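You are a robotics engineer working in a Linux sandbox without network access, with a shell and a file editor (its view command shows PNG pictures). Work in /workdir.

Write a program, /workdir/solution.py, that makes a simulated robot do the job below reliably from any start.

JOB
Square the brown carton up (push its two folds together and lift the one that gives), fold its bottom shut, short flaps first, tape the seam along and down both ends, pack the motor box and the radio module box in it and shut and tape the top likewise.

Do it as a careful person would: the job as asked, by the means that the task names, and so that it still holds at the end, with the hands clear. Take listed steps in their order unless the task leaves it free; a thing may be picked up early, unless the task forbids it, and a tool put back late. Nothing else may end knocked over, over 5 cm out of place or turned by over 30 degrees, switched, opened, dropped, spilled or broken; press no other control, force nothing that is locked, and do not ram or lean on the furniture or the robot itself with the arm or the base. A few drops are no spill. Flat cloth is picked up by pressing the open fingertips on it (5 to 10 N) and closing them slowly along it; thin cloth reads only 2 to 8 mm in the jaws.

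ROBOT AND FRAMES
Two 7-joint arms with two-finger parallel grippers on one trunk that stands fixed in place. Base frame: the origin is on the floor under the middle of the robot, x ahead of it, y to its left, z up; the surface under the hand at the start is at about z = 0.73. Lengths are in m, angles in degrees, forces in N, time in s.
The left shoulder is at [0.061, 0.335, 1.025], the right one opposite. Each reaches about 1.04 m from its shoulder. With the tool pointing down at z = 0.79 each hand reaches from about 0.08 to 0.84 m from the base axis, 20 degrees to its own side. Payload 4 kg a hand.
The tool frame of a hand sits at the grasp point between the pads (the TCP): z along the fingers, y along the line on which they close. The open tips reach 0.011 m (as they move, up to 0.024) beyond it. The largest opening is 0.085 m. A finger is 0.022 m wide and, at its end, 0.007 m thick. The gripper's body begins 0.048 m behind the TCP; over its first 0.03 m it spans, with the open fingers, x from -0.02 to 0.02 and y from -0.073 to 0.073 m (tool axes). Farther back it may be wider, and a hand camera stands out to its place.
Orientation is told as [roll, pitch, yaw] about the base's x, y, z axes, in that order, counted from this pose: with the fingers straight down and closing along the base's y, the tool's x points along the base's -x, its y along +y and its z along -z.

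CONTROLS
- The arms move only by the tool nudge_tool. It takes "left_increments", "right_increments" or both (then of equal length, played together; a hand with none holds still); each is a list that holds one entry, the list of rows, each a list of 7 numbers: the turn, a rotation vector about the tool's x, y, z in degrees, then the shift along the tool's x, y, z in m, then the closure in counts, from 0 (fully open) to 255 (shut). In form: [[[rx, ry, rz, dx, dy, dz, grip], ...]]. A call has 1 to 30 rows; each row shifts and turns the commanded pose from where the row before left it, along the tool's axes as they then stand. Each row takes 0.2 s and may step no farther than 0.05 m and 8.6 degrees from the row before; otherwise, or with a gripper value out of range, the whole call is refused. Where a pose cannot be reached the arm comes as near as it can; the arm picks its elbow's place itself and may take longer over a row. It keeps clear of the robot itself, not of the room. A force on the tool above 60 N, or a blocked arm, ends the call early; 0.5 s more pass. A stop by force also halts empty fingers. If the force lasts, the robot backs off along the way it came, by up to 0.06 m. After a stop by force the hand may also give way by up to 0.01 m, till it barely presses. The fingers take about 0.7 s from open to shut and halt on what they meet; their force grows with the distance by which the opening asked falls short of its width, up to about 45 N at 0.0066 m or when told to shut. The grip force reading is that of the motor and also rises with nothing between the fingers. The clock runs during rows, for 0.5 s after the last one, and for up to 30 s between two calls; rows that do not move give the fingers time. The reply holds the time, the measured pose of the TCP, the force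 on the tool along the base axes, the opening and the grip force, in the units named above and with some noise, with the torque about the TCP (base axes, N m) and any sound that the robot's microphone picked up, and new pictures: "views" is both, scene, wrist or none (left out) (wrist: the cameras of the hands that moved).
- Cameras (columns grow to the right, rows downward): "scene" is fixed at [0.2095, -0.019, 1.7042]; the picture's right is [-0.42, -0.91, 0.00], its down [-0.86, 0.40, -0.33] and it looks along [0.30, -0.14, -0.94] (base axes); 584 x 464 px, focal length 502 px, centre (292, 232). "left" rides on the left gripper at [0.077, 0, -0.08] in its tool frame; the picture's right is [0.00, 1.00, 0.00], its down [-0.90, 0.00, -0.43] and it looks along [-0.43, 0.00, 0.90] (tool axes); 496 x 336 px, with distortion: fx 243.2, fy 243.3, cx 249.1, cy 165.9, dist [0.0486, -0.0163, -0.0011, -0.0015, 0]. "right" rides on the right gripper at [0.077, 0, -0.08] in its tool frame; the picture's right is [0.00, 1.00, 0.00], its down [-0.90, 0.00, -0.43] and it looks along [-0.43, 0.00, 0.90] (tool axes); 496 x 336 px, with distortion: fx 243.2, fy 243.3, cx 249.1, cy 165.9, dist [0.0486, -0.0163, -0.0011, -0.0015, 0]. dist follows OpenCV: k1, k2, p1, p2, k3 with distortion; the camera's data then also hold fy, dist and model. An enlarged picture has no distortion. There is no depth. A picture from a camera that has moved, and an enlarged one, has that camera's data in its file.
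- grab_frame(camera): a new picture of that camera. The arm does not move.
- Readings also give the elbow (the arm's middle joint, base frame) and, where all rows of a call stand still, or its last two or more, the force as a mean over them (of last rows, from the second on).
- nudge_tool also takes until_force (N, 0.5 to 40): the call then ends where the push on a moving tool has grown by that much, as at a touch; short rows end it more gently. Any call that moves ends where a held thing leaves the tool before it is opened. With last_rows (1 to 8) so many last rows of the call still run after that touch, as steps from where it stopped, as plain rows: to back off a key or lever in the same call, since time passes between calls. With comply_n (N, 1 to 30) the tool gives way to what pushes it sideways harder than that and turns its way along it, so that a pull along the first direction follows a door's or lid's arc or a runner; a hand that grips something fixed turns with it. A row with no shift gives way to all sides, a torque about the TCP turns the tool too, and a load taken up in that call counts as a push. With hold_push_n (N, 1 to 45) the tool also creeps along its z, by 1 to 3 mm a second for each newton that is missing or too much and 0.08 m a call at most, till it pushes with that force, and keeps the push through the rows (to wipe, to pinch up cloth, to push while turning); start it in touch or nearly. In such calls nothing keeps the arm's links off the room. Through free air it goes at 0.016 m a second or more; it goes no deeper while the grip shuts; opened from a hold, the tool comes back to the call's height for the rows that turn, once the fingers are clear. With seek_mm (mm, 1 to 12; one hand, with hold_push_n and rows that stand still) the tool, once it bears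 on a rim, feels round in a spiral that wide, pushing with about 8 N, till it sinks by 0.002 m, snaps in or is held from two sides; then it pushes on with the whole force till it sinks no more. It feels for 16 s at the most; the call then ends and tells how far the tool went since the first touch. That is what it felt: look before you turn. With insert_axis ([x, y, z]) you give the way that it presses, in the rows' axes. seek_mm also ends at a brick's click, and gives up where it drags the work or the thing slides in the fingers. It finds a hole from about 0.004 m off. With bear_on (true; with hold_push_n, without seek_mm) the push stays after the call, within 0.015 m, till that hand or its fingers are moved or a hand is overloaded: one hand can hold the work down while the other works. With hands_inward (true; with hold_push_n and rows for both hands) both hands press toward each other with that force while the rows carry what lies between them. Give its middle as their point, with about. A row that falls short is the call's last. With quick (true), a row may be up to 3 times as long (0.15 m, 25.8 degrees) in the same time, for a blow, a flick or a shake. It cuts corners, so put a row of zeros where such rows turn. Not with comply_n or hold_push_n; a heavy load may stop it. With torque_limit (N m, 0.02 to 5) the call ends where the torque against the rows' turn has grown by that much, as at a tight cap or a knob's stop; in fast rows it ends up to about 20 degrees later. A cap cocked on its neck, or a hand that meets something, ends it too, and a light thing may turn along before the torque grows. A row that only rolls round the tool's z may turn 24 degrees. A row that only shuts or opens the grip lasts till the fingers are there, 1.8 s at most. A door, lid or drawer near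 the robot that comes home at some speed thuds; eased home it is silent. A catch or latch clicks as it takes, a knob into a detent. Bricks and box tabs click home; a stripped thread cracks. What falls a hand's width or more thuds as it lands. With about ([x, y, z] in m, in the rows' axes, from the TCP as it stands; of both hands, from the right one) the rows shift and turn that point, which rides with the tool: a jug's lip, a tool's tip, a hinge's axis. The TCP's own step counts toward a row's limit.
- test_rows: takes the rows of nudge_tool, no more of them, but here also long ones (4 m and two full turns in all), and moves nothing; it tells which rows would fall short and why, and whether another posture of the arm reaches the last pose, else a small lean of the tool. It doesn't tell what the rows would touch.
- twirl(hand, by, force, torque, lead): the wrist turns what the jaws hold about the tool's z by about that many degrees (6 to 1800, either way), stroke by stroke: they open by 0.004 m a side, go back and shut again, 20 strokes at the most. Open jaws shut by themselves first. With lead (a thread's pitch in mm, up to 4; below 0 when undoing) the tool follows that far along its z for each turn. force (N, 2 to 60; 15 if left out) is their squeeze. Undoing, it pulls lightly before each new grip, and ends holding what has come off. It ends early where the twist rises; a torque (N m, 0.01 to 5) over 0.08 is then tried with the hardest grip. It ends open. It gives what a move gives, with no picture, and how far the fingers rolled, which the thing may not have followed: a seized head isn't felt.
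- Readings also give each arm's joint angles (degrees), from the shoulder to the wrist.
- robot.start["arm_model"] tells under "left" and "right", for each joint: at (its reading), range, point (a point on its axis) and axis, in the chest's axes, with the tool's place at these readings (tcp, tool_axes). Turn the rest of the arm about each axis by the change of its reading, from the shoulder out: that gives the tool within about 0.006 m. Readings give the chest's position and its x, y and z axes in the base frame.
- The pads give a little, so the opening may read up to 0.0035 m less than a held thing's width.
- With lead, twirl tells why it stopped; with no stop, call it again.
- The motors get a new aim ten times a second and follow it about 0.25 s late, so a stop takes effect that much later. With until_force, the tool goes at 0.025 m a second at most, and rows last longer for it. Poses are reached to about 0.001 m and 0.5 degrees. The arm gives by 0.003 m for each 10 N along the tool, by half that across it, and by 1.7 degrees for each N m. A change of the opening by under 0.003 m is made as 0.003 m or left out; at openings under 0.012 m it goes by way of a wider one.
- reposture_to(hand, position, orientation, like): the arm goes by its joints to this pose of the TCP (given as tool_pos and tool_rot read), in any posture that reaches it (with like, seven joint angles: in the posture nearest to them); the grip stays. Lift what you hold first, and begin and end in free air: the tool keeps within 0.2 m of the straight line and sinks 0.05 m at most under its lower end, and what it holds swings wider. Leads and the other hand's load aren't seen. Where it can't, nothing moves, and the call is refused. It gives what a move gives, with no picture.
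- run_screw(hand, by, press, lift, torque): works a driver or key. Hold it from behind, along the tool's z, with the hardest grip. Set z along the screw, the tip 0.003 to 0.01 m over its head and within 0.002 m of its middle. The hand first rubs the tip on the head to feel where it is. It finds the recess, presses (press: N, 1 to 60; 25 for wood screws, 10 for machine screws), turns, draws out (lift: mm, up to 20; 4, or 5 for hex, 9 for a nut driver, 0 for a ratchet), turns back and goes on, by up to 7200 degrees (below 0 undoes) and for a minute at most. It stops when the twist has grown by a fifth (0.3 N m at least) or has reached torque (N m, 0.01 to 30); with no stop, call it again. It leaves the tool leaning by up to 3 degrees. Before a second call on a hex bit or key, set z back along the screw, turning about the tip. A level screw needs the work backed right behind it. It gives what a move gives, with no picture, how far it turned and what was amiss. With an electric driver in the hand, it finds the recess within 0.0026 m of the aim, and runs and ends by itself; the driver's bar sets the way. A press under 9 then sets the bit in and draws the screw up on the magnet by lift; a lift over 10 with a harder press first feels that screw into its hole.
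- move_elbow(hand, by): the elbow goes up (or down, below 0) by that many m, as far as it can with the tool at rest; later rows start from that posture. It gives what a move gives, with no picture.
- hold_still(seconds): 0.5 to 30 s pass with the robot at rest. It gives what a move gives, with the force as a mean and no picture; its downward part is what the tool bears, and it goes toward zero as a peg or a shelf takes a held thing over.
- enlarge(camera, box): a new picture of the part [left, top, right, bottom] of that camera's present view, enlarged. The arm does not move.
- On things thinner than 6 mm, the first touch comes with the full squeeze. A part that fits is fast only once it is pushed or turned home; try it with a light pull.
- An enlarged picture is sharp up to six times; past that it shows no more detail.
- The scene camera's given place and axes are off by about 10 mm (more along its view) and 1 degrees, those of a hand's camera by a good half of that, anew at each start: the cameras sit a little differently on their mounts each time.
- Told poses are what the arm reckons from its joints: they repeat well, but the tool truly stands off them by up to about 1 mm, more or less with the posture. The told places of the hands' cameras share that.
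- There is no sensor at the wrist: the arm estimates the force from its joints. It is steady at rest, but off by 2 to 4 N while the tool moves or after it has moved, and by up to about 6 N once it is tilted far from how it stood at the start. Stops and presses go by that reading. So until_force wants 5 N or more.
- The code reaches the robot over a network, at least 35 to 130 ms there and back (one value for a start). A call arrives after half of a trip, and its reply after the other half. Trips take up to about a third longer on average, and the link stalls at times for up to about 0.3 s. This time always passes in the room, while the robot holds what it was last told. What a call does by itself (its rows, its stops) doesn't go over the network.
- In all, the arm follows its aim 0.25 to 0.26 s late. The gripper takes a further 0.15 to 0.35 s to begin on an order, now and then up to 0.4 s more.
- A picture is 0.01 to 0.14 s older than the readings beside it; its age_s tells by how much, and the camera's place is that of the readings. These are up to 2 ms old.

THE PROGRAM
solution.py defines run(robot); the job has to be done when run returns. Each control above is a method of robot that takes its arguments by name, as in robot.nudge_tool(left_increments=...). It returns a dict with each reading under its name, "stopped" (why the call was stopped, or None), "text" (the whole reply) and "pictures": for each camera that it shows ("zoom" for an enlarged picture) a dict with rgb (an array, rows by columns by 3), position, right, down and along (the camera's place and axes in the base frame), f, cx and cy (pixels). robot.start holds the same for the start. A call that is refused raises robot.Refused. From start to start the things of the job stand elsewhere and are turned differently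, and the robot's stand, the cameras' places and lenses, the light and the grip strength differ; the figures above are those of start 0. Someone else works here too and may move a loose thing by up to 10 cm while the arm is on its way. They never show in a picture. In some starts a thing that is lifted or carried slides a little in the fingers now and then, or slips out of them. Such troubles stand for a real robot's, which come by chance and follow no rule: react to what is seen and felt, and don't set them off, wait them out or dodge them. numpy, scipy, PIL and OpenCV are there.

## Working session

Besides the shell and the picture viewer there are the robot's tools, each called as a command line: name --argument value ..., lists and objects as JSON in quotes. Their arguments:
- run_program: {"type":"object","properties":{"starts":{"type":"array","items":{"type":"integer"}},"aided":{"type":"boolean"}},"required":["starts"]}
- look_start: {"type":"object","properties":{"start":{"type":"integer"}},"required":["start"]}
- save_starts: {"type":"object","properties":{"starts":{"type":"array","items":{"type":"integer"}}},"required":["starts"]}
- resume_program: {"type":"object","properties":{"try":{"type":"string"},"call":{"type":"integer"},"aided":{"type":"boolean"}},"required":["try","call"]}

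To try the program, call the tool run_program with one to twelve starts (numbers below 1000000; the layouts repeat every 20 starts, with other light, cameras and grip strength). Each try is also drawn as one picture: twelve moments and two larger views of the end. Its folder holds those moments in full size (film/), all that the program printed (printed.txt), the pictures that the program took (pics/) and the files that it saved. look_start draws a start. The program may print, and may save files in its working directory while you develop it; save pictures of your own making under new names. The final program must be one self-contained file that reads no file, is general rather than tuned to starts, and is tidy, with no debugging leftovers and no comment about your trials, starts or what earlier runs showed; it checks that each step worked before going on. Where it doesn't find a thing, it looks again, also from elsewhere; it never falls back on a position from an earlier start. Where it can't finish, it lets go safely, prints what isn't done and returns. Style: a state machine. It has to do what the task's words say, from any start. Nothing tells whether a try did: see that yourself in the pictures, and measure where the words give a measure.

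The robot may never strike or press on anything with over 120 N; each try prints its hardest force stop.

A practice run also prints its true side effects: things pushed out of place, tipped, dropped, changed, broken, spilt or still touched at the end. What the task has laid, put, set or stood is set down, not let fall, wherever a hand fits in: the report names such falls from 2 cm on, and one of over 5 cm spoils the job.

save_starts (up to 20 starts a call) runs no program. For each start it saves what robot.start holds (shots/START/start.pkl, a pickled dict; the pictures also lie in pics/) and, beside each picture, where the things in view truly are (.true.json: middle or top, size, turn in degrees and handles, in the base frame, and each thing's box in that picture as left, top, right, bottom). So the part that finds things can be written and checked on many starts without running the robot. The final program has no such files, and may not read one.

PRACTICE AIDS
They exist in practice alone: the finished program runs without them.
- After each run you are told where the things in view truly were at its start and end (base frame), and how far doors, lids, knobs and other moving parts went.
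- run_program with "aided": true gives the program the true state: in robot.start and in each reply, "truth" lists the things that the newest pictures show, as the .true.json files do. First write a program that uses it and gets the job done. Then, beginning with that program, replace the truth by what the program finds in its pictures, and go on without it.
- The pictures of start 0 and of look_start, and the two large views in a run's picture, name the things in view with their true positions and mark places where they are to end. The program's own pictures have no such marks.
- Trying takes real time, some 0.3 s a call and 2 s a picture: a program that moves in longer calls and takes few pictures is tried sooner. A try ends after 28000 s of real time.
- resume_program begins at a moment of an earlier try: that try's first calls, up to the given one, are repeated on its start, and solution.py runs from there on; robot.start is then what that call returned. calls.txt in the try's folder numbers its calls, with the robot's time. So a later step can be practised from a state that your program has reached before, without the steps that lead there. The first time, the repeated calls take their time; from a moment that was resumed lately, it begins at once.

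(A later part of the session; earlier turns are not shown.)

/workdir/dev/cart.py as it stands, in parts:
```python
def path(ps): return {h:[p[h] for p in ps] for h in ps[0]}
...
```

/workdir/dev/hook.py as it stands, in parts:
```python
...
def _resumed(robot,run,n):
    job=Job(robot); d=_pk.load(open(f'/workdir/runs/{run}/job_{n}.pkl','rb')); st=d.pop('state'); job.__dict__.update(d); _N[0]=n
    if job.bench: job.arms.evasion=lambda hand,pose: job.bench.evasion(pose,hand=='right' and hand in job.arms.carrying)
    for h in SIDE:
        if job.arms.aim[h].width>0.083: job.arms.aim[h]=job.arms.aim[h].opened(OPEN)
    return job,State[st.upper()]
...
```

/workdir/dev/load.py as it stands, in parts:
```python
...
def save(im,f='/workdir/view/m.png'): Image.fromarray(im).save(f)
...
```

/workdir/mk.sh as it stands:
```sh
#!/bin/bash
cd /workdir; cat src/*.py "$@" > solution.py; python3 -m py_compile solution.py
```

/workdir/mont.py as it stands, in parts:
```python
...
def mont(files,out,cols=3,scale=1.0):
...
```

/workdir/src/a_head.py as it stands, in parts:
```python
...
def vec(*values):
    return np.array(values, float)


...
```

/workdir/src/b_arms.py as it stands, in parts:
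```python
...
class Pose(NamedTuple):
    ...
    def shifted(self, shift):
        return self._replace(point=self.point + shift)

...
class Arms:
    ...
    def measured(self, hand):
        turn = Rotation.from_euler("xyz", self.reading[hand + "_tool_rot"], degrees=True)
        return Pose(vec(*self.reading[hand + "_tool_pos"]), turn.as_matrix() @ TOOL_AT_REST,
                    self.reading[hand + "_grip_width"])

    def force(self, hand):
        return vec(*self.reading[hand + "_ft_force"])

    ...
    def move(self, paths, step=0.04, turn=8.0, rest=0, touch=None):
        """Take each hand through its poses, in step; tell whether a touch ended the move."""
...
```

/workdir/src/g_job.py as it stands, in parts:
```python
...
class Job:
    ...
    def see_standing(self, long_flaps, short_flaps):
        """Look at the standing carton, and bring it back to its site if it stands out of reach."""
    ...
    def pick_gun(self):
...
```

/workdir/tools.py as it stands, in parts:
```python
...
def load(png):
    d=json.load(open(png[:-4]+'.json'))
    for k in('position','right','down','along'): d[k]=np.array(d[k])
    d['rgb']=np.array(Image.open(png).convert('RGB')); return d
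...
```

View /workdir/runs/059_start2/film.png

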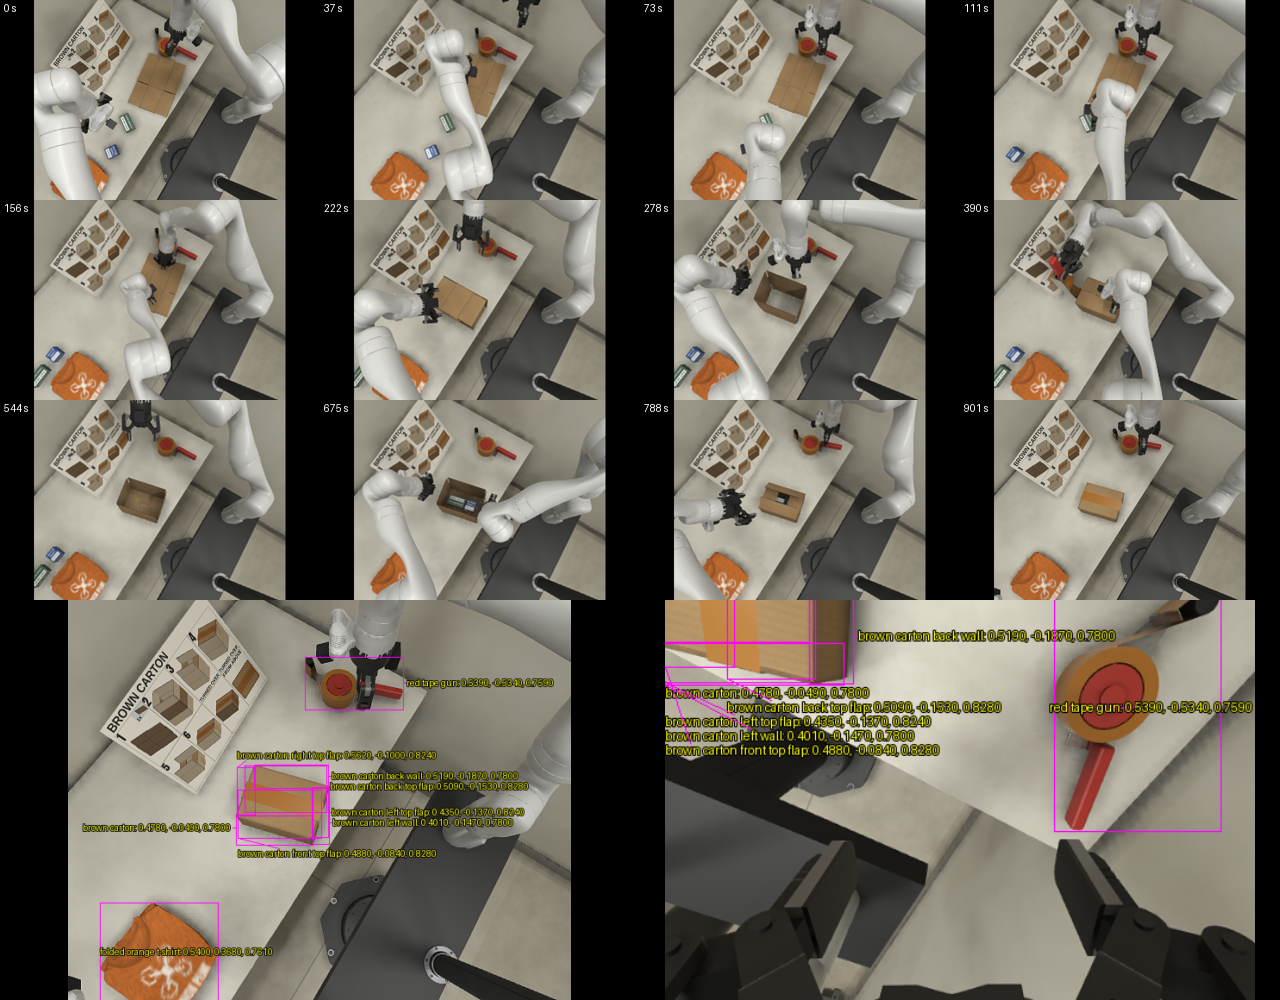

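```bash
cd /workdir; for s in 3 12 15; do echo ======$s; sed -n '/^tape the seam/,/^turn the/p' runs/059_start$s/log.txt | grep -v 'sweep l lag' | cut -c1-170 | head -42; done
```

```text
======3
tape the seam
   [254] t=455 [51, 14, 14, 97, -29, 46, -127] [-2, 19, 8, 90, -29, 85, -57]
   [257] saw upturned carton [ 0.424 -0.157] 15.6 [41. 70. 43. 70.] q=0.87 moved 4 err [-0.6 -1.5] -0.4 BBF38 BTF-0 BW91 FBF41 FTF1 LBF87 LTF0 LW89 RBF86 RTF0 RW89 (1.4s)
   [262] saw tape gun [ 0.442 -0.554] 21.2 [] q=0.85 moved 40 err [ 0.2 -0.9] -0.8  (0.0s)
      [267] confirm tape gun 148/149
      [274] joints right [-35, 21, -12, 115, -56, 112, 12] elbow [0.1831, -0.4239, 1.4161]
      [275] confirm upturned carton 170/172
        [276] roller [127.  -4. -57.] 92 FR [ 2.4 -0.7 -6.7] FL [ 0.   1.9 -1. ] w 0.0219 
      [279] run_gun l lag [ 2. -3.  8.] F [-0.  0. 11.]
        [279] roller [128.  -4. -57.] 92 FR [ 2.3 -0.1 -6.1] FL [-0.5  0.2 11.4] w 0.0219 
        [280] roller [104.  -4. -55.] 91 FR [ 4.1 -0.1 -6.6] FL [-0.6  0.3 10.6] w 0.0219 
        [281] roller [107.  -3.   4.] 92 FR [ 2.2  0.  -6.7] FL [ 0.1 -0.4 10.7] w 0.0219 
        [282] roller [96. -2. 14.] 92 FR [ 3.8  0.4 -6.7] FL [ 0.2 -0.3 10.6] w 0.0219 
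        [283] roller [45. -2.  8.] 92 FR [ 2.3 -0.1 -6.3] FL [ 0.3  0.  10.6] w 0.0219 
      [284] stop: stopped in row 4 (left hand): the held thing left the tool; the commanded pose is now the measured one
        [285] roller [43. -0.  6.] 92 FR [ 2.   0.1 -6.2] FL [0.5 1.7 0.9] w 0.0219 
      [288] travel l lag [-4. -4.  2.] F [-5. -4.  4.]
      [290] run_gun l lag [-1.  0. 10.] F [-8.  1. 19.]
        [290] roller [51. -3.  7.] 90 FR [ 7.  -0.4 -4.6] FL [-7.5  3.6 18.7] w 0.0255 
        [293] roller [-105.    2.    4.] 31 FR [ 3.3  1.3 -1.7] FL [-4.7  1.6 14.1] w 0.024 
      [294] run_gun r lag [-2.  2.  6.] F [ 3.  4. 16.]
        [294] roller [-122.    4.    1.] 30 FR [ 4.4  3.  15.9] FL [-4.5  3.2 13.8] w 0.0237 
        [295] roller [-104.    3.    0.] 31 FR [-6.5 -0.8  2.3] FL [3.7 3.3 8.3] w 0.024 
      [296] roll r lag [-5.  0.  4.] F [-4. -1.  6.]
        [296] roller [-100.    5.  -40.] 29 FR [-4.3  0.2  5.6] FL [4.1 2.4 6.7] w 0.0297 
      [297] roll r lag [-2.  1.  4.] F [-0. -1. 10.]
        [297] roller [-94.   3. -45.] 52 FR [-0.7 -0.6  9.6] FL [5.1 0.5 6.2] w 0.036 
        [298] roller [-138.    0.   39.] 55 FR [ 1.6  0.2 -7.6] FL [ 3.  -1.4  8.5] w 0.0237 
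      [299] rise l lag [ 5.  4. -1.] F [ 1.  2. -1.]
      [301] joints right [-41, 18, -13, 121, -51, 114, 16] elbow [0.157, -0.423, 1.4239]
      [302] joints right [-41, 18, -13, 121, -51, 114, 16] elbow [0.156, -0.4229, 1.4239]
      [303] joints right [-41, 19, -13, 120, -51, 114, 16] elbow [0.1588, -0.4241, 1.4229]
   heard {}
check the tape
   [310] t=566 [19, 14, 8, 85, -40, 79, -89] [-37, 25, -9, 97, 4, 57, 47]
   [314] saw upturned carton [ 0.451 -0.166] -4.8 [90. 85. 54. 90.] q=0.75 moved 29 err [-0.4  1.1] 1.2 BBF41 BTF1 BW90 FBF52 FTF1 LBF86 LTF0 LW90 RBF87 (0.7s)
tape [np.float64(0.0), np.float64(0.0), np.float64(0.0)]
turn the carton upright
======12
tape the seam
   [211] t=362 [41, 8, 21, 104, -33, 51, -113] [18, 27, 16, 77, -36, 85, -67]
   [214] saw upturned carton [ 0.469 -0.03 ] 20.5 [41. 70. 42. 70.] q=0.93 moved 1 err [-1.2 -0.6] 0.5 BBF39 BTF-0 BW91 FBF40 FTF1 LBF87 LTF0 LW89 RBF86 RTF0 RW89 (1.5s)
   [219] saw tape gun [ 0.488 -0.399] 16.1 [] q=0.91 moved 37 err [-0.2 -0.5] 0.1  (0.0s)
      [224] confirm tape gun 141/141
      [232] confirm upturned carton 142/147
        [233] roller [129.  -1. -58.] 92 FR [ 1.   1.5 -4.5] FL [0.8 3.2 0.2] w 0.022 
      [236] run_gun l lag [ 2. -2.  9.] F [ 2.  2. 14.]
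        [236] roller [128.  -1. -57.] 92 FR [ 1.7  2.2 -5.2] FL [ 2.5  1.5 13.5] w 0.022 
        [237] roller [100.  -1. -55.] 92 FR [ 0.5  2.  -3.9] FL [ 2.1  2.3 13. ] w 0.022 
        [238] roller [107.  -0.   4.] 92 FR [ 0.3  0.9 -5.3] FL [ 2.2  1.6 12.4] w 0.022 
        [239] roller [96. -1. 15.] 92 FR [ 1.1  0.3 -5. ] FL [ 2.3  1.6 12.1] w 0.022 
        [240] roller [45. -0.  8.] 92 FR [ 1.7  1.  -4.3] FL [ 2.2  1.6 12. ] w 0.022 
      [241] stop: stopped in row 4 (left hand): the held thing left the tool; the commanded pose is now the measured one
        [242] roller [43.  0.  7.] 92 FR [ 2.   1.4 -5.1] FL [ 0.1 -0.6  2.2] w 0.022 
      [247] run_gun l lag [ 3.  3. 12.] F [-6.  4. 22.]
        [247] roller [49. -2.  9.] 91 FR [ 6.5 -1.1 -1.4] FL [-3.9  5.5 21.8] w 0.0269 
        [250] roller [-105.    0.    4.] 31 FR [ 2.5  1.3 -0.1] FL [-3.1  3.8 13.2] w 0.0241 
        [251] roller [-122.    1.   -6.] 31 FR [-0.4  0.8  2. ] FL [-2.9  4.6 13.4] w 0.0252 
        [252] roller [-101.    0.   -2.] 31 FR [-0.   0.5 -2.2] FL [-2.7  4.7 13.3] w 0.0248 
        [253] roller [-99.   3. -44.] 30 FR [1.1 1.9 3.3] FL [-2.5  4.4 13.1] w 0.0308 
      [254] roll r lag [-5. -1.  4.] F [-6. -5. 10.]
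        [254] roller [-102.    1.  -47.] 53 FR [-7.6 -2.4 10.4] FL [ 5.1  3.9 10.2] w 0.0381 
        [255] roller [-138.   -1.   38.] 55 FR [ 0.9  0.4 -4.3] FL [ 2.5 -0.4 13.1] w 0.0224 
   heard {}
check the tape
   [267] t=475 [5, 18, 13, 79, -41, 91, -76] [-2, 23, 10, 99, -4, 57, 29]
   [271] saw upturned carton [ 0.459 -0.038] -4.2 [90. 90. 53. 90.] q=0.58 moved 13 err [-0.9  0. ] -0.2 BBF42 BTF-1 BW90 FBF51 FTF-2 LBF87 LTF0 LW90 RBF87 RTF0 (0.7s)
   [274] saw upturned carton [ 0.459 -0.038] -5.1 [90. 90. 85. 90.] q=0.47 moved 1 err [-0.7  0.7] -1.1 BBF42 BTF-1 BW90 FBF51 FTF-2 LBF87 LTF0 LW90 RBF87 RTF0 RW90 (0.7s
   [277] saw upturned carton [ 0.458 -0.039] -4.5 [90. 89. 56. 90.] q=0.55 moved 1 err [-1.2 -0.4] -0.5 BBF42 BTF-1 BW90 FBF51 FTF-2 LBF87 LTF0 LW90 RBF87 RTF0 RW90 (0.7s
   [280] saw upturned carton [ 0.459 -0.039] -4.5 [44. 90. 90. 90.] q=0.67 moved 1 err [-0.6 -0.8] -0.5 BBF42 BTF-1 BW90 FBF51 FTF-2 LBF87 LTF0 LW90 RBF87 RTF0 RW90 (0.7s
      [281] joints left [12, 59, 3, 29, -41, 113, -65] elbow [0.4161, 0.2599, 1.237]
tape [np.float64(0.0), np.float64(0.0), np.float64(0.0)]
turn the carton upright
======15
tape the seam
   [233] t=407 [28, 21, 4, 87, -31, 58, -109] [10, 24, 16, 83, -36, 82, -68]
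   [240] saw upturned carton [ 0.498 -0.082] 7.1 [33. 69. 45. 70.] q=0.93 moved 19 err [ 0.2 -0.1] -0.9 BBF32 BTF0 BW91 FBF44 FTF1 LBF87 LTF0 LW89 RBF86 RTF0 RW89 (1.4s)
      [248] carry_carton l lag [ 1.  4. -0.] F [ 3.  8. -0.] r lag [ 2. -5.  1.] F [ 0. -6.  0.]
   [259] saw upturned carton [ 0.49 -0.1 ] 14.3 [33. 70. 43. 70.] q=0.95 moved 0 err [-0.4 -0.2] -0.7 BBF32 BTF0 BW91 FBF42 FTF0 LBF86 LTF0 LW89 RBF85 (0.1s)
   [264] saw tape gun [ 0.616 -0.632] 10.3 [] q=0.91 moved 57 err [ 1.5 -0.2] -0.7  (0.3s)
   [266] saw tape gun [ 0.616 -0.631] 10.4 [] q=0.93 moved 0 err [1.7 0.2] -0.6  (0.0s)
      [271] confirm tape gun 138/140
      [280] confirm upturned carton 171/175
        [281] roller [128.   0. -57.] 92 FR [ 0.7  1.8 -1.7] FL [ 2.2  0.3 -2.2] w 0.0221 
      [284] run_gun l lag [ 1. -1.  7.] F [-1.  4. 11.]
        [284] roller [127.  -0. -57.] 92 FR [ 0.7  2.5 -1.8] FL [ 0.1  4.1 11. ] w 0.0221 
        [285] roller [100.  -0. -55.] 92 FR [ 1.   2.4 -2.9] FL [ 0.1  4.  11. ] w 0.0221 
        [286] roller [106.  -0.   4.] 92 FR [ 0.4  2.  -2.2] FL [ 0.2  3.9 10.9] w 0.0221 
        [287] roller [94.  0. 15.] 92 FR [ 0.4  2.1 -1.8] FL [ 0.3  3.9 10.8] w 0.0221 
        [288] roller [44.  1.  8.] 92 FR [ 0.5  1.7 -2.9] FL [ 0.2  3.8 10.8] w 0.0221 
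      [289] stop: stopped in row 3 (left hand): the held thing left the tool; the commanded pose is now the measured one
        [290] roller [42.  0.  7.] 92 FR [-0.3  2.  -2.7] FL [ 0.8  0.5 -0.3] w 0.0221 
      [293] travel l lag [-5. -4.  2.] F [-6. -4.  3.]
      [295] run_gun l lag [1. 3. 6.] F [-7.  3. 13.]
        [295] roller [52. -3.  6.] 90 FR [ 6.2  0.2 -2.5] FL [-6.   4.6 12.8] w 0.0252 
        [298] roller [-103.    1.    6.] 31 FR [3.8 3.9 2.8] FL [ 1.9  0.7 -0.8] w 0.0221 
      [299] run_gun r lag [-2.  1.  3.] F [-3.  3.  9.]
        [299] roller [-121.    3.   -1.] 30 FR [-1.9  4.   9.2] FL [ 1.8  0.8 -0.9] w 0.0228 
        [300] roller [-102.    1.   -4.] 32 FR [-0.1  1.2 -1.8] FL [ 1.8  0.6 -0.9] w 0.0216 
      [301] roll r lag [-3.  1.  5.] F [-0.  2. 15.]
        [301] roller [-99.   2. -40.] 29 FR [ 0.   1.6 15.1] FL [ 1.7  0.7 -0.9] w 0.0216 
        [302] roller [-104.    1.  -51.] 55 FR [-1.4  4.1  6.7] FL [ 1.7  0.7 -0.8] w 0.0221 
        [303] roller [-135.   -1.   40.] 55 FR [ 0.4  1.7 -2.2] FL [ 1.8  0.6 -0.9] w 0.0216 
      [304] rise l lag [ 6.  5. -2.] F [ 2.  1. -2.]
   heard {}
check the tape
   [316] t=559 [13, 21, 13, 74, -42, 88, -83] [-28, 49, 0, 50, 0, 79, 39]
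   [320] saw upturned carton [ 0.409 -0.226] -16.8 [92. 90. 92. 91.] q=0.68 moved 149 err [0.3 1.5] 0.2 BBF32 BTF1 BW90 FBF44 FTF-0 LBF86 LTF0 LW90 RBF86 RTF0 RW90 (0.7s)
   [323] saw upturned carton [ 0.409 -0.226] -17.1 [90. 90. 46. 90.] q=0.71 moved 0 err [0.  1.1] -0.1 BBF32 BTF1 BW90 FBF44 FTF-0 LBF86 LTF0 LW90 RBF86 RTF0 RW90 (0.6s)
tape [np.float64(0.0), np.float64(1.0), np.float64(0.0)]
turn the carton upright
```

```bash
cd /workdir; cut -c1-230 runs/059_start7/log.txt | head -50; for s in 1 3 12 15; do echo ======$s; sed -n '1,/^tape the seam/p' runs/059_start$s/log.txt | grep -E 'setback|stop|  at |joints|short by|heard|cams|edge' | cut -c1-170; done
```

```text
find the things
   [0] t=0 [-6, 27, -36, 81, 16, 75, 148] [-30, 34, -73, 82, 32, 86, 138]
   [9] saw flat carton [ 0.315 -0.179] -96.8 [] q=0.69 moved 9 err [-4.  -4.3] 0.2  (1.3s)
   cams [ 2.8  1.1  3.9  0.   0.4 -0.2 -0.1] [ 2.4 -2.9 -4.4 -0.2  0.3  0.3  0.3]
   edge 0.194 leaflet [ 0.545 -0.131] 2 0.21 cloth [0.291 0.277 0.496 0.798] flat [0.385 0.017] site [0.43 0.2 ] 4 -0.002
move the boxes out of the way
   [38] t=45 [3, 11, 11, 91, -2, 77, 38] [0, 19, 11, 105, -29, 63, -62]
   [44] saw motor box [0.464 0.113] -19.4 [] q=1.00 moved 4 err [-0.3  0.2] 0.6  (0.1s)
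   [61] saw radio module box [0.311 0.096] 6.5 [] q=0.94 moved 14 err [ 0.3 -1. ] 0.5  (0.1s)
lay the flat carton ready
   [75] t=110 [-10, 34, 5, 80, -3, 65, 16] [-7, 11, -2, 90, 0, 77, 35]
   [79] saw flat carton [ 0.319 -0.174] -97.1 [] q=0.96 moved 0 err [-0.1  0.8] -0.1  (0.2s)
      [83] confirm flat carton 458/462
      [85] align l lag [ 1. -1.  6.] F [-0.  1.  7.] r lag [0. 0. 5.] F [-2. -2. 14.]
      [87] align l lag [0. 1. 6.] F [ 1. -0.  7.] r lag [-1.  1.  6.] F [-4. -2. 10.]
square the carton up
   [88] t=137 [25, 25, 4, 115, -23, 41, -74] [38, 27, 15, 112, -31, 43, -71]
   [91] saw flat carton [0.384 0.016] -90.6 [] q=0.93 moved 2 err [-0.1  1.2] 0.4  (0.3s)
      [96] confirm flat carton 347/350
stand the carton bottom up
   [107] t=183 [29, 17, -10, 97, -15, 53, -30] [-34, 12, -4, 106, -20, 74, -52]
   [111] saw flat carton [ 0.433 -0.008] -182.0 [] q=0.47 moved 91 err [ 49.3 -52.4] -91.0  (1.8s)
   [114] saw flat carton [0.385 0.043] -90.8 [] q=1.00 moved 71 err [ 1. -1.] 0.2  (1.8s)
   [117] saw flat carton [0.384 0.044] -90.6 [] q=1.00 moved 1 err [ 0.6 -0.1] 0.4  (0.5s)
square the carton up
   [117] t=194 [2, 21, 7, 80, -31, 94, -58] [-5, 24, -21, 78, -23, 85, -75]
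   [120] saw flat carton [0.384 0.045] -90.6 [] q=0.93 moved 1 err [0.4 0.9] 0.4  (0.3s)
lay the flat carton ready
   [120] t=197 [4, 27, 5, 97, -33, 74, -50] [-3, 30, -22, 94, -23, 63, -70]
   [123] saw flat carton [0.384 0.045] -90.6 [] q=0.95 moved 0 err [0.4 1. ] 0.4  (0.2s)
      [127] confirm flat carton 512/516
      [129] align l lag [-1. -1.  7.] F [-0.  1.  5.] r lag [0. 1. 5.] F [-3. -2.  9.]
      [130] align l lag [ 1. -0.  7.] F [0. 1. 5.] r lag [-0.  3.  5.] F [-1.  2.  9.]
square the carton up
   [131] t=216 [28, 25, 8, 114, -26, 42, -71] [17, 28, -14, 111, -11, 39, -90]
   [134] saw flat carton [0.385 0.019] -90.6 [] q=0.94 moved 2 err [0.5 0.7] 0.4  (0.3s)
      [139] confirm flat carton 318/320
stand the carton bottom up
   [150] t=263 [33, 17, -4, 97, -17, 54, -28] [-71, 20, -54, 104, -6, 70, -70]
   [156] saw flat carton [ 0.435 -0.006] -182.0 [] q=0.47 moved 91 err [ 50.  -51.6] -91.0  (1.7s)
   [159] saw flat carton [0.386 0.046] -90.7 [] q=1.00 moved 71 err [ 1.1 -0.4] 0.3  (1.7s)
   [162] saw flat carton [0.386 0.046] -90.5 [] q=0.99 moved 0 err [ 0.8 -0.5] 0.5  (0.4s)
square the carton up
   [162] t=276 [5, 22, 12, 80, -32, 96, -57] [-3, 24, -18, 78, -24, 85, -75]
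   [165] saw flat carton [0.385 0.047] -90.5 [] q=0.94 moved 2 err [0.7 1.1] 0.5  (0.3s)
lay the flat carton ready
   [165] t=279 [8, 27, 12, 97, -35, 76, -47] [0, 30, -18, 94, -26, 64, -68]
   [168] saw flat carton [0.386 0.047] -90.6 [] q=0.95 moved 0 err [0.7 1. ] 0.4  (0.2s)
      [172] confirm flat carton 509/514
      [174] align l lag [-0. -2.  6.] F [-0.  0.  5.] r lag [-1.  0.  5.] F [-2. -3.  8.]
======1
   cams [-3.9 -1.9 -0.4  0.1  0.2 -0.1 -0. ] [5.7 1.3 0.3 0.2 0.2 0.5 0.4]
   edge 0.194 leaflet [ 0.62  -0.237] -6 0.21 cloth [0.277 0.193 0.498 0.706] flat [ 0.46  -0.067] site [ 0.42 -0.13] 17 0.011
      at [('clear', 1273), ('pick_box', 1231), ('take', 1159)] (array([0.537, 0.137, 0.768]), [31, 47, 15, 92, -16, 42, -8]) (array([ 0.449, -0.369,  1.06 ]), [-6, 11, 0,
setback: the motor box is not in the fingers
      [133] stop: stopped in row 5 (left hand): the held thing left the tool; the commanded pose is now the measured one
======3
   cams [ 2.1 -6.7  3.4  0.1  0.2 -0.3  0. ] [-1.6  1.4 10.7 -0.3  0.1  0.2  0. ]
   edge 0.194 leaflet [ 0.622 -0.102] -10 0.211 cloth [0.277 0.205 0.496 0.694] flat [ 0.45  -0.055] site [ 0.42 -0.16] 17 0.022
      [115] stop: stopped in row 7 (left hand): the held thing left the tool; the commanded pose is now the measured one
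      [142] stop: stopped in row 4 (left hand): the held thing left the tool; the commanded pose is now the measured one
======12
   cams [-5.2  4.  -4.   0.1 -0.7 -0.5 -0.1] [ 1.5 -8.9 -9.9 -0.1 -0.8  0.5  0. ]
   edge 0.294 leaflet [ 0.758 -0.058] 6 0.229 cloth [0.381 0.283 0.59  0.786] flat [0.46  0.023] site [ 0.47 -0.03] 20 0.027
======15
   cams [ -0.   -1.2 -11.4   0.3  -0.1  -0.   -0.1] [-4.9 -1.2 -6.3  0.5  0.2  0.4  0.3]
   edge 0.342 leaflet [ 0.798 -0.204] 4 0.21 cloth [0.43  0.202 0.642 0.701] flat [ 0.492 -0.058] site [ 0.49 -0.1 ] 14 0.035
      at [('clear', 1273), ('pick_box', 1229)] (array([ 0.423, -0.074,  0.866]), [54, 41, 11, 81, -9, 58, -33]) (array([ 0.449, -0.37 ,  1.061]), [-4, 11, 2, 90, 0, 77, 3
setback: the radio module box has moved
      at [('clear', 1273), ('pick_box', 1229)] (array([ 0.422, -0.074,  0.866]), [57, 41, 17, 81, -13, 59, -30]) (array([ 0.449, -0.37 ,  1.061]), [-4, 11, 2, 90, 0, 77, 
setback: the radio module box has moved
      [106] stop: stopped in row 7 (left hand): the force on the tool changed by as much as was asked; the commanded pose now lies on the row's line
      [138] heard: thud
      [138] stop: stopped in row 30 (left hand): the arm was blocked (hand on something outside); the commanded pose is now the measured one
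      at [('square', 1316), ('_move4', 1614), ('_move2', 1585)] (array([0.507, 0.033, 0.928]), [28, 31, 3, 87, -17, 55, -14]) (array([ 0.487, -0.26 ,  0.753]), [7, 41, 6,
setback: an arm was stopped: stopped in row 30 (left hand): the arm was blocked (hand on something outside); the commanded pose is now the measured one
      [228] stop: stopped in row 21 (right hand): the held thing left the tool; the commanded pose is now the measured one
      [231] stop: stopped in row 5 (right hand): the held thing left the tool; the commanded pose is now the measured one
```

```bash
cd /workdir; ls runs/059_start12/film runs/059_start1/film runs/059_start3/film runs/059_start15/film; ls runs/059_start12/pics | sed -n '/2[0-9][0-9]_/p' | grep png | tr '\n' ' '; cat mont.py; sed -n '222,233p' runs/059_start12/calls.txt | cut -c1-200
```

```text
runs/059_start1/film:
00_0s.png
01_25s.png
02_61s.png
03_86s.png
04_111s.png
05_157s.png
06_199s.png
07_285s.png
08_357s.png
09_449s.png
10_615s.png
11_673s.png

runs/059_start12/film:
00_0s.png
01_24s.png
02_57s.png
03_80s.png
04_106s.png
05_153s.png
06_202s.png
07_283s.png
08_357s.png
09_442s.png
10_608s.png
11_649s.png

runs/059_start15/film:
00_0s.png
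01_23s.png
02_60s.png
03_85s.png
04_108s.png
05_159s.png
06_202s.png
07_286s.png
08_354s.png
09_440s.png
10_605s.png
11_669s.png

runs/059_start3/film:
00_0s.png
01_35s.png
02_61s.png
03_97s.png
04_126s.png
05_177s.png
06_225s.png
07_316s.png
08_390s.png
09_542s.png
10_636s.png
11_731s.png
209_left.png 210_right.png 230_left.png 231_right.png 235_left.png 236_right.png 251_left.png 252_right.png 257_right.png 261_right.png 263_right.png 271_left.png import sys
from PIL import Image, ImageDraw
def mont(files,out,cols=3,scale=1.0):
    ims=[Image.open(f).convert('RGB') for f in files]
    w=max(i.width for i in ims); h=max(i.height for i in ims)
    w=int(w*scale);h=int(h*scale)
    rows=(len(ims)+cols-1)//cols
    W=Image.new('RGB',(w*cols,h*rows))
    for k,i in enumerate(ims):
        i=i.resize((int(i.width*scale),int(i.height*scale)),Image.LANCZOS)
        ImageDraw.Draw(i).text((3,3),files[k].split('/')[-1],fill=(255,255,0))
        W.paste(i,((k%cols)*w,(k//cols)*h))
    W.save(out)
if __name__=='__main__':
    mont(sys.argv[4:],sys.argv[1],int(sys.argv[2]),float(sys.argv[3]))
222 376.3 s grab_frame
223 377.6 s nudge_tool
224 377.7 s grab_frame
225 378.7 s nudge_tool
226 381.6 s nudge_tool
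227 383.8 s nudge_tool
228 386.4 s nudge_tool
229 387.6 s nudge_tool
230 389.6 s nudge_tool
231 391.3 s nudge_tool
232 391.4 s grab_frame
233 395.7 s nudge_tool
```

```bash
cd /workdir; python3 - <<'E'
import pickle
from PIL import Image
for s,n in((12,232),(1,244),(3,275),(15,280),(2,216),(2,458)):
    for N,c,p in pickle.load(open(f'runs/059_start{s}/views.pkl','rb')):
        if N==n: Image.fromarray(p['rgb']).save(f'view/g{s}_{n}.png')
E
python3 mont.py view/m.png 3 0.9 view/g12_232.png view/g1_244.png view/g3_275.png view/g15_280.png view/g2_216.png view/g2_458.png runs/059_start12/film/09_442s.png runs/059_start1/film/09_449s.png runs/059_start15/film/09_440s.png
```

```text
(no output)
```

View /workdir/view/m.png

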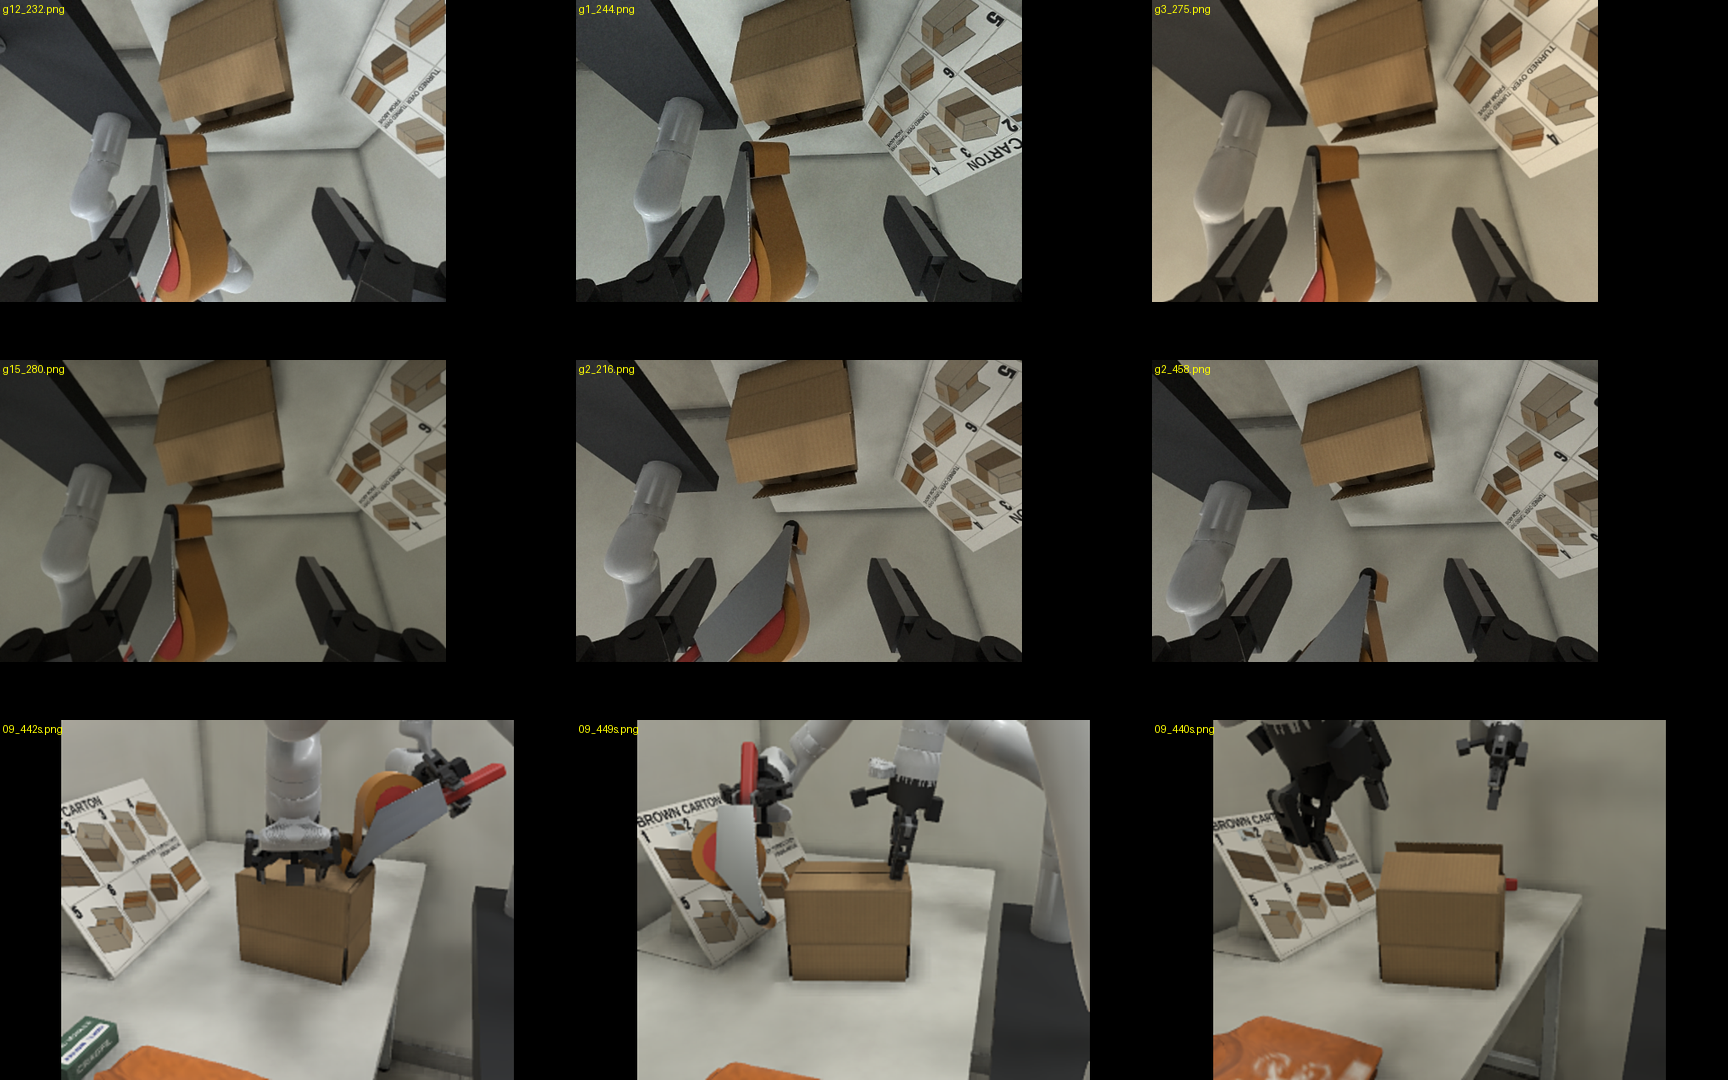

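```bash
cd /workdir; cat > dev/pics.py <<'E'
import pickle,sys
from PIL import Image
sys.path.insert(0,'/workdir'); from mont import mont
# pics.py scale cols run:lo-hi ...
fs=[]
for a in sys.argv[3:]:
    run,r=a.split(':'); lo,hi=(list(map(int,r.split('-')))*2)[:2] if '-' in r else (int(r),int(r))
    for N,c,p in pickle.load(open(f'/workdir/runs/{run}/views.pkl','rb')):
        if lo<=N<=hi: f=f'/workdir/view/{run[4:]}_{N}{c[0]}.png'; Image.fromarray(p['rgb']).save(f); fs.append(f)
mont(fs,'/workdir/view/m.png',int(sys.argv[2]),float(sys.argv[1])); print(len(fs))
E
python3 dev/pics.py 1.0 3 059_start2:260-261 059_start2:496-502
```

```text
6
```

View /workdir/view/m.png

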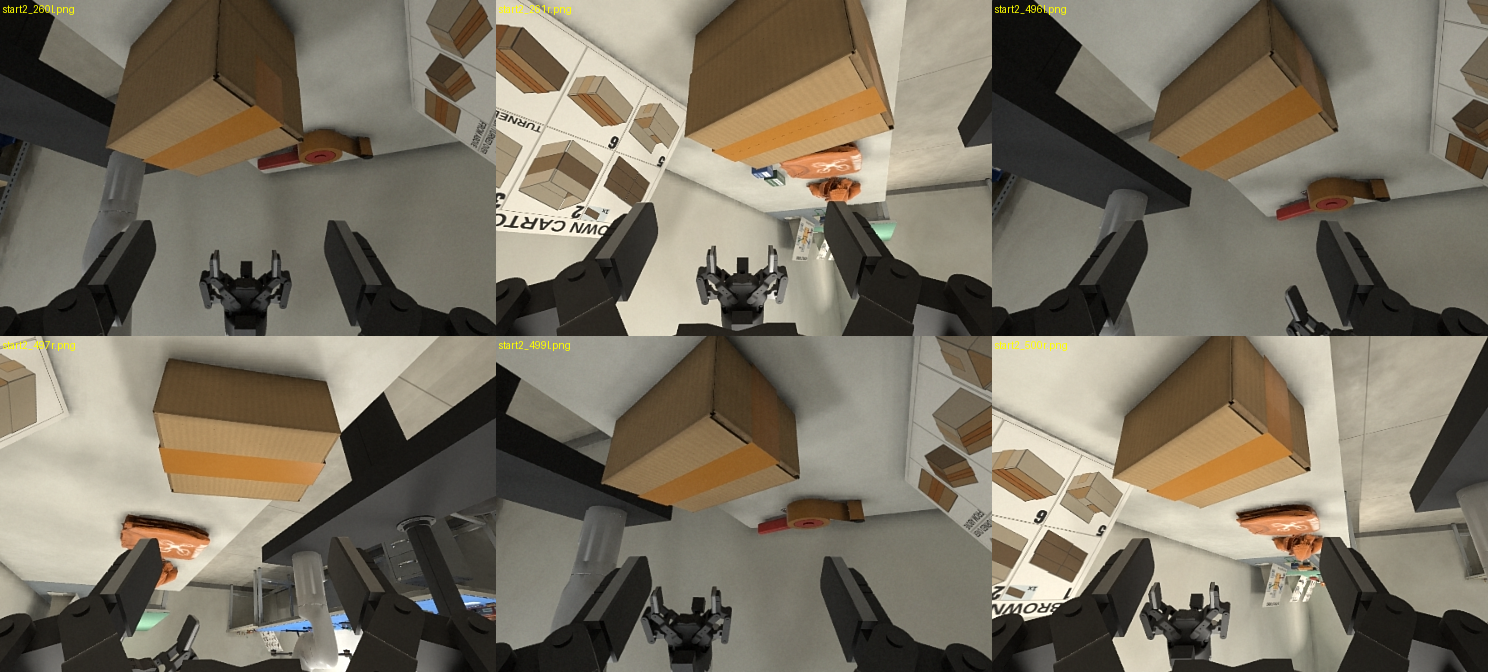

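```bash
cd /workdir; python3 - <<'E'
from PIL import Image, ImageEnhance
def crop(f,box,s,b=1.0):
    i=Image.open(f).convert('RGB').crop(box); i=i.resize((int(i.width*s),int(i.height*s)),Image.BICUBIC); return ImageEnhance.Brightness(i).enhance(b)
ims=[crop('view/start2_499l.png',(200,0,330,160),4,1.8),crop('view/start2_500r.png',(210,0,340,160),4,1.3),crop('view/start2_261r.png',(0,0,200,240),2.66).rotate(180)]
W=Image.new('RGB',(1580,640)); x=0
for i in ims: W.paste(i,(x,0)); x+=i.width
W.save('view/m.png')
E
ls view | grep -i leaf; ls runs/00[2-5]*/pics | grep zoom
```

```text
001_zoom.json
001_zoom.png
002_zoom.json
002_zoom.png
003_zoom.json
003_zoom.png
004_zoom.json
004_zoom.png
005_zoom.json
005_zoom.png
006_zoom.json
006_zoom.png
007_zoom.json
007_zoom.png
003_zoom.json
003_zoom.png
005_zoom.json
005_zoom.png
008_zoom.json
008_zoom.png
010_zoom.json
010_zoom.png
012_zoom.json
012_zoom.png
014_zoom.json
014_zoom.png
001_zoom.json
001_zoom.png
006_zoom.json
006_zoom.png
008_zoom.json
008_zoom.png
010_zoom.json
010_zoom.png
012_zoom.json
012_zoom.png
014_zoom.json
014_zoom.png
```

View /workdir/view/m.png

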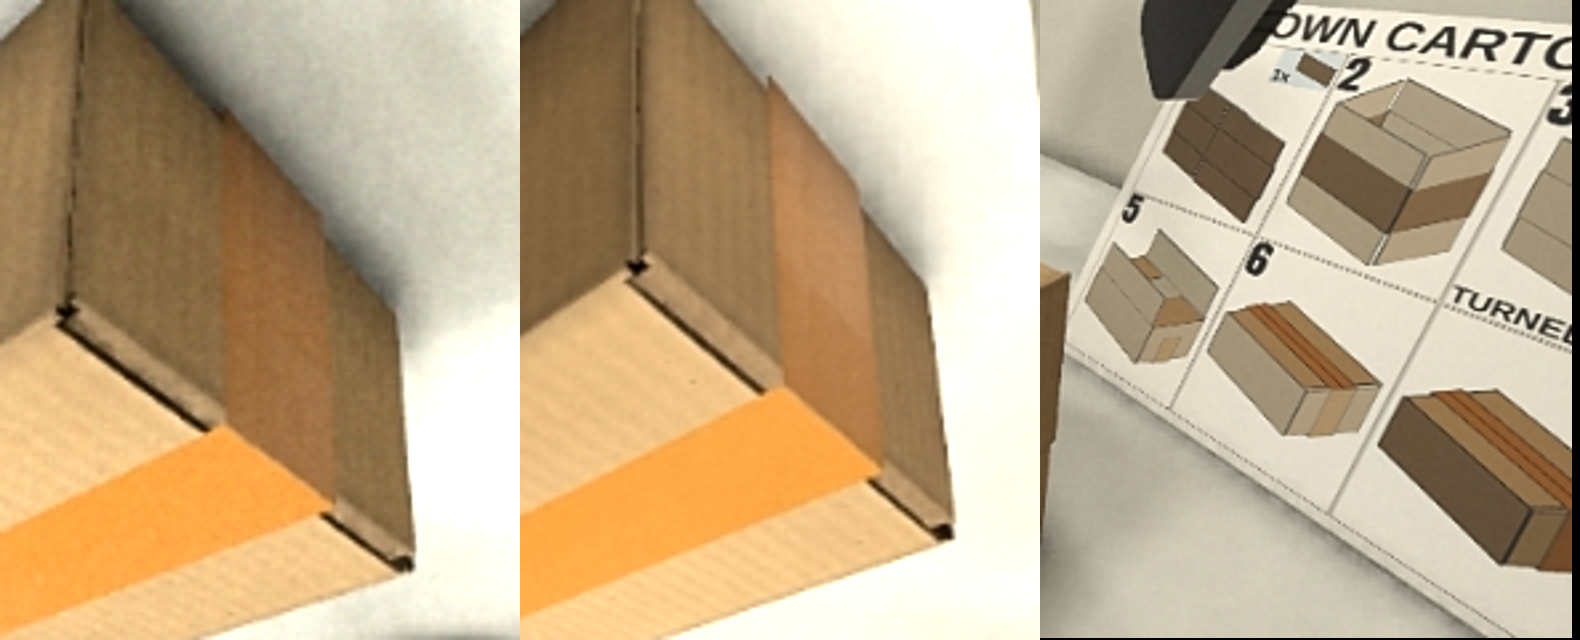

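```bash
cd /workdir; python3 mont.py view/m.png 4 0.5 runs/002*/pics/*zoom.png; ls runs/002*/pics/*zoom.png | wc -l
```

```text
7
```

View /workdir/view/m.png

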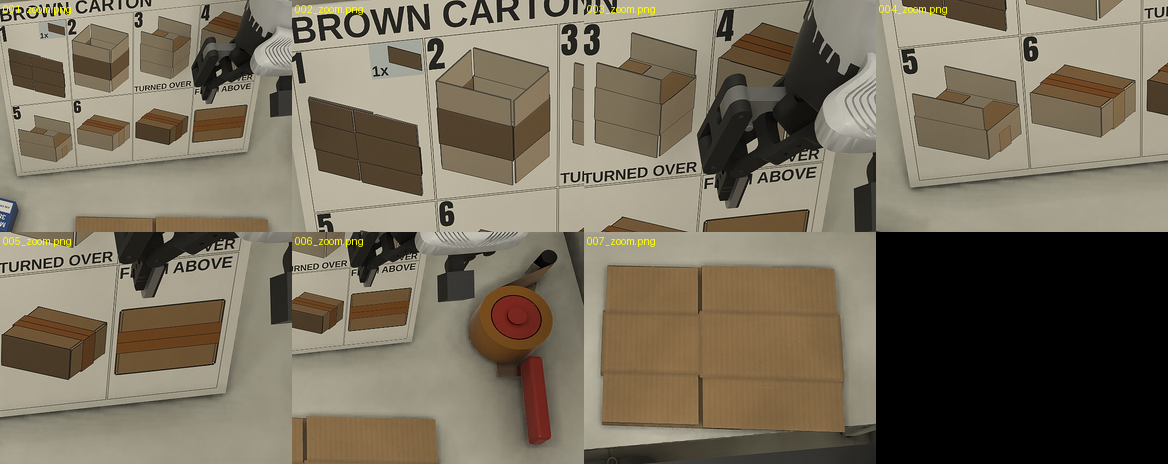

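```bash
cd /workdir; cat > dev/x.py <<'E'

def G(job,robot,tag,pic=True):
    a=job.arms; robot.grab_frame(camera='right'); t=_T['red tape gun']; m=a.measured('right')
    print(tag,'t',a.reading['time_s'],'z',m.point[2].round(3),'gun in tool',(1000*(vec(*t['centre'])-m.point)@m.axes).round(1),'F',a.force('right'),'M',(vec(*a.reading['right_moment'])@m.axes).round(2),'w',m.width,'grasp',a.reading['right_grasp_force'])
def experiment(robot):
    job,st=_resumed(robot,'059_start12',211); arms=job.arms
    job.see_standing([45,90,0],[70]); job.pick_gun(); G(job,robot,'taken'); print(_T['red tape gun'])
    for dz in (0.005,0.005,0.01,0.02,0.02,0.02,0.04,0.04,0.04):
        arms.move({'right':arms.aim['right'].shifted(dz*Z)},step=0.01,rest=1); G(job,robot,dz)
    for i in range(4):
        arms.reading=robot.hold_still(seconds=3); G(job,robot,'hold')
E
./mk.sh dev/hook.py dev/x.py; grep -n "heard" runs/043*/printed.txt | cut -c1-250 | head; grep -c snap runs/04[0-3]*/printed.txt
```

```text
runs/040_start0/printed.txt:1
runs/041_start0/printed.txt:0
runs/042_start0/printed.txt:0
runs/043_start0/printed.txt:3
```

resume_program --try "059_start12" --call 211 --aided true

```text
start 12: the program ran to its end; ended at 412 s after 43 calls; force stops 0; side effects: tape gun is still touched; picture: runs/060_start12/film.png
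truly, at the start (base frame, m): brown carton middle [0.489, -0.116, 0.732], turned 15.0 degrees; motor box middle [0.571, 0.103, 0.75], turned -5.0 degrees; brown carton inside top [0.5, -0.157, 0.803], turned 15.0 degrees; radio module box middle [0.498, 0.212, 0.746], turned 140.0 degrees; brown carton left bottom flap middle [0.48, -0.201, 0.738], turned to 0.0 degrees (shut 90.0, open 0.0); brown carton left wall middle [0.46, -0.124, 0.738], turned to 2.0 degrees (shut 90.0, open 0.0); folded orange t-shirt middle [0.49, 0.418, 0.761], turned -89.0 degrees; brown carton front bottom flap middle [0.511, -0.197, 0.732], turned to 0.0 degrees (shut 90.0, open 0.0); brown carton left top flap middle [0.44, -0.046, 0.738], turned to 0.0 degrees (shut 90.0, open 0.0); brown carton back top flap middle [0.603, 0.001, 0.741], turned to 0.0 degrees (shut 90.0, open 0.0); folded orange t-shirt middle [0.493, 0.422, 0.74], turned -91.0 degrees; brown carton front top flap middle [0.468, -0.035, 0.732], turned to 0.0 degrees (shut 90.0, open 0.0); brown carton right top flap middle [0.633, 0.004, 0.734], turned to -0.0 degrees (shut 90.0, open 0.0); red tape gun middle [0.529, -0.369, 0.759], turned 16.0 degrees; brown carton back bottom flap middle [0.646, -0.162, 0.741], turned to 0.0 degrees (shut 90.0, open 0.0); brown carton back wall middle [0.625, -0.081, 0.741], turned to 178.0 degrees (shut 90.0, open 0.0)
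truly, at the end (base frame, m): brown carton middle [0.446, 0.038, 0.849], turned -160.0 degrees; radio module box middle [0.665, 0.333, 0.746], turned -90.0 degrees; red tape gun middle [0.531, -0.367, 0.928], turned 16.0 degrees; brown carton front bottom flap middle [0.454, 0.017, 0.925], turned to 39.8 degrees (shut 90.0, open 0.0); brown carton left bottom flap middle [0.532, -0.006, 0.895], turned to 86.6 degrees (shut 90.0, open 0.0); brown carton back bottom flap middle [0.487, -0.076, 0.925], turned to 39.1 degrees (shut 90.0, open 0.0); brown carton left wall middle [0.566, 0.006, 0.849], turned to 89.1 degrees (shut 90.0, open 0.0); brown carton right bottom flap middle [0.408, -0.053, 0.895], turned to 86.5 degrees (shut 90.0, open 0.0); brown carton back wall middle [0.494, -0.097, 0.849], turned to 90.9 degrees (shut 90.0, open 0.0); brown carton right wall middle [0.375, -0.065, 0.849], turned to 89.1 degrees (shut 90.0, open 0.0); brown carton left top flap middle [0.566, 0.006, 0.769], turned to 0.0 degrees (shut 90.0, open 0.0); brown carton front top flap middle [0.447, 0.037, 0.765], turned to 1.4 degrees (shut 90.0, open 0.0); brown carton back top flap middle [0.494, -0.097, 0.765], turned to -0.3 degrees (shut 90.0, open 0.0); brown carton right top flap middle [0.375, -0.065, 0.769], turned to 0.2 degrees (shut 90.0, open 0.0); carton leaflet middle [0.858, -0.04, 0.863], turned -85.0 degrees; folded orange t-shirt middle [0.49, 0.418, 0.761], turned -89.0 degrees
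truly, parts that move: brown carton left bottom flap turns from 90 (shut) to 0 (open) degrees: 0 at the start, 0 to 111.8 on the way, 86.6 at the end; brown carton left wall turns from 90 (shut) to 0 (open) degrees: 2 at the start, 2 to 135 on the way, 89.1 at the end; brown carton front bottom flap turns from 90 (shut) to 0 (open) degrees: 0 at the start, -1.5 to 81.5 on the way, 39.8 at the end; brown carton left top flap turns from 90 (shut) to 0 (open) degrees: 0 at the start, 0 to 0 on the way, 0 at the end; brown carton back top flap turns from 90 (shut) to 0 (open) degrees: 0 at the start, -1 to 0.7 on the way, -0.3 at the end; brown carton front top flap turns from 90 (shut) to 0 (open) degrees: 0 at the start, 0 to 2.1 on the way, 1.4 at the end; brown carton right top flap turns from 90 (shut) to 0 (open) degrees: -0 at the start, -0 to 0.2 on the way, 0.2 at the end; brown carton back bottom flap turns from 90 (shut) to 0 (open) degrees: 0 at the start, -1.3 to 80.9 on the way, 39.1 at the end
```

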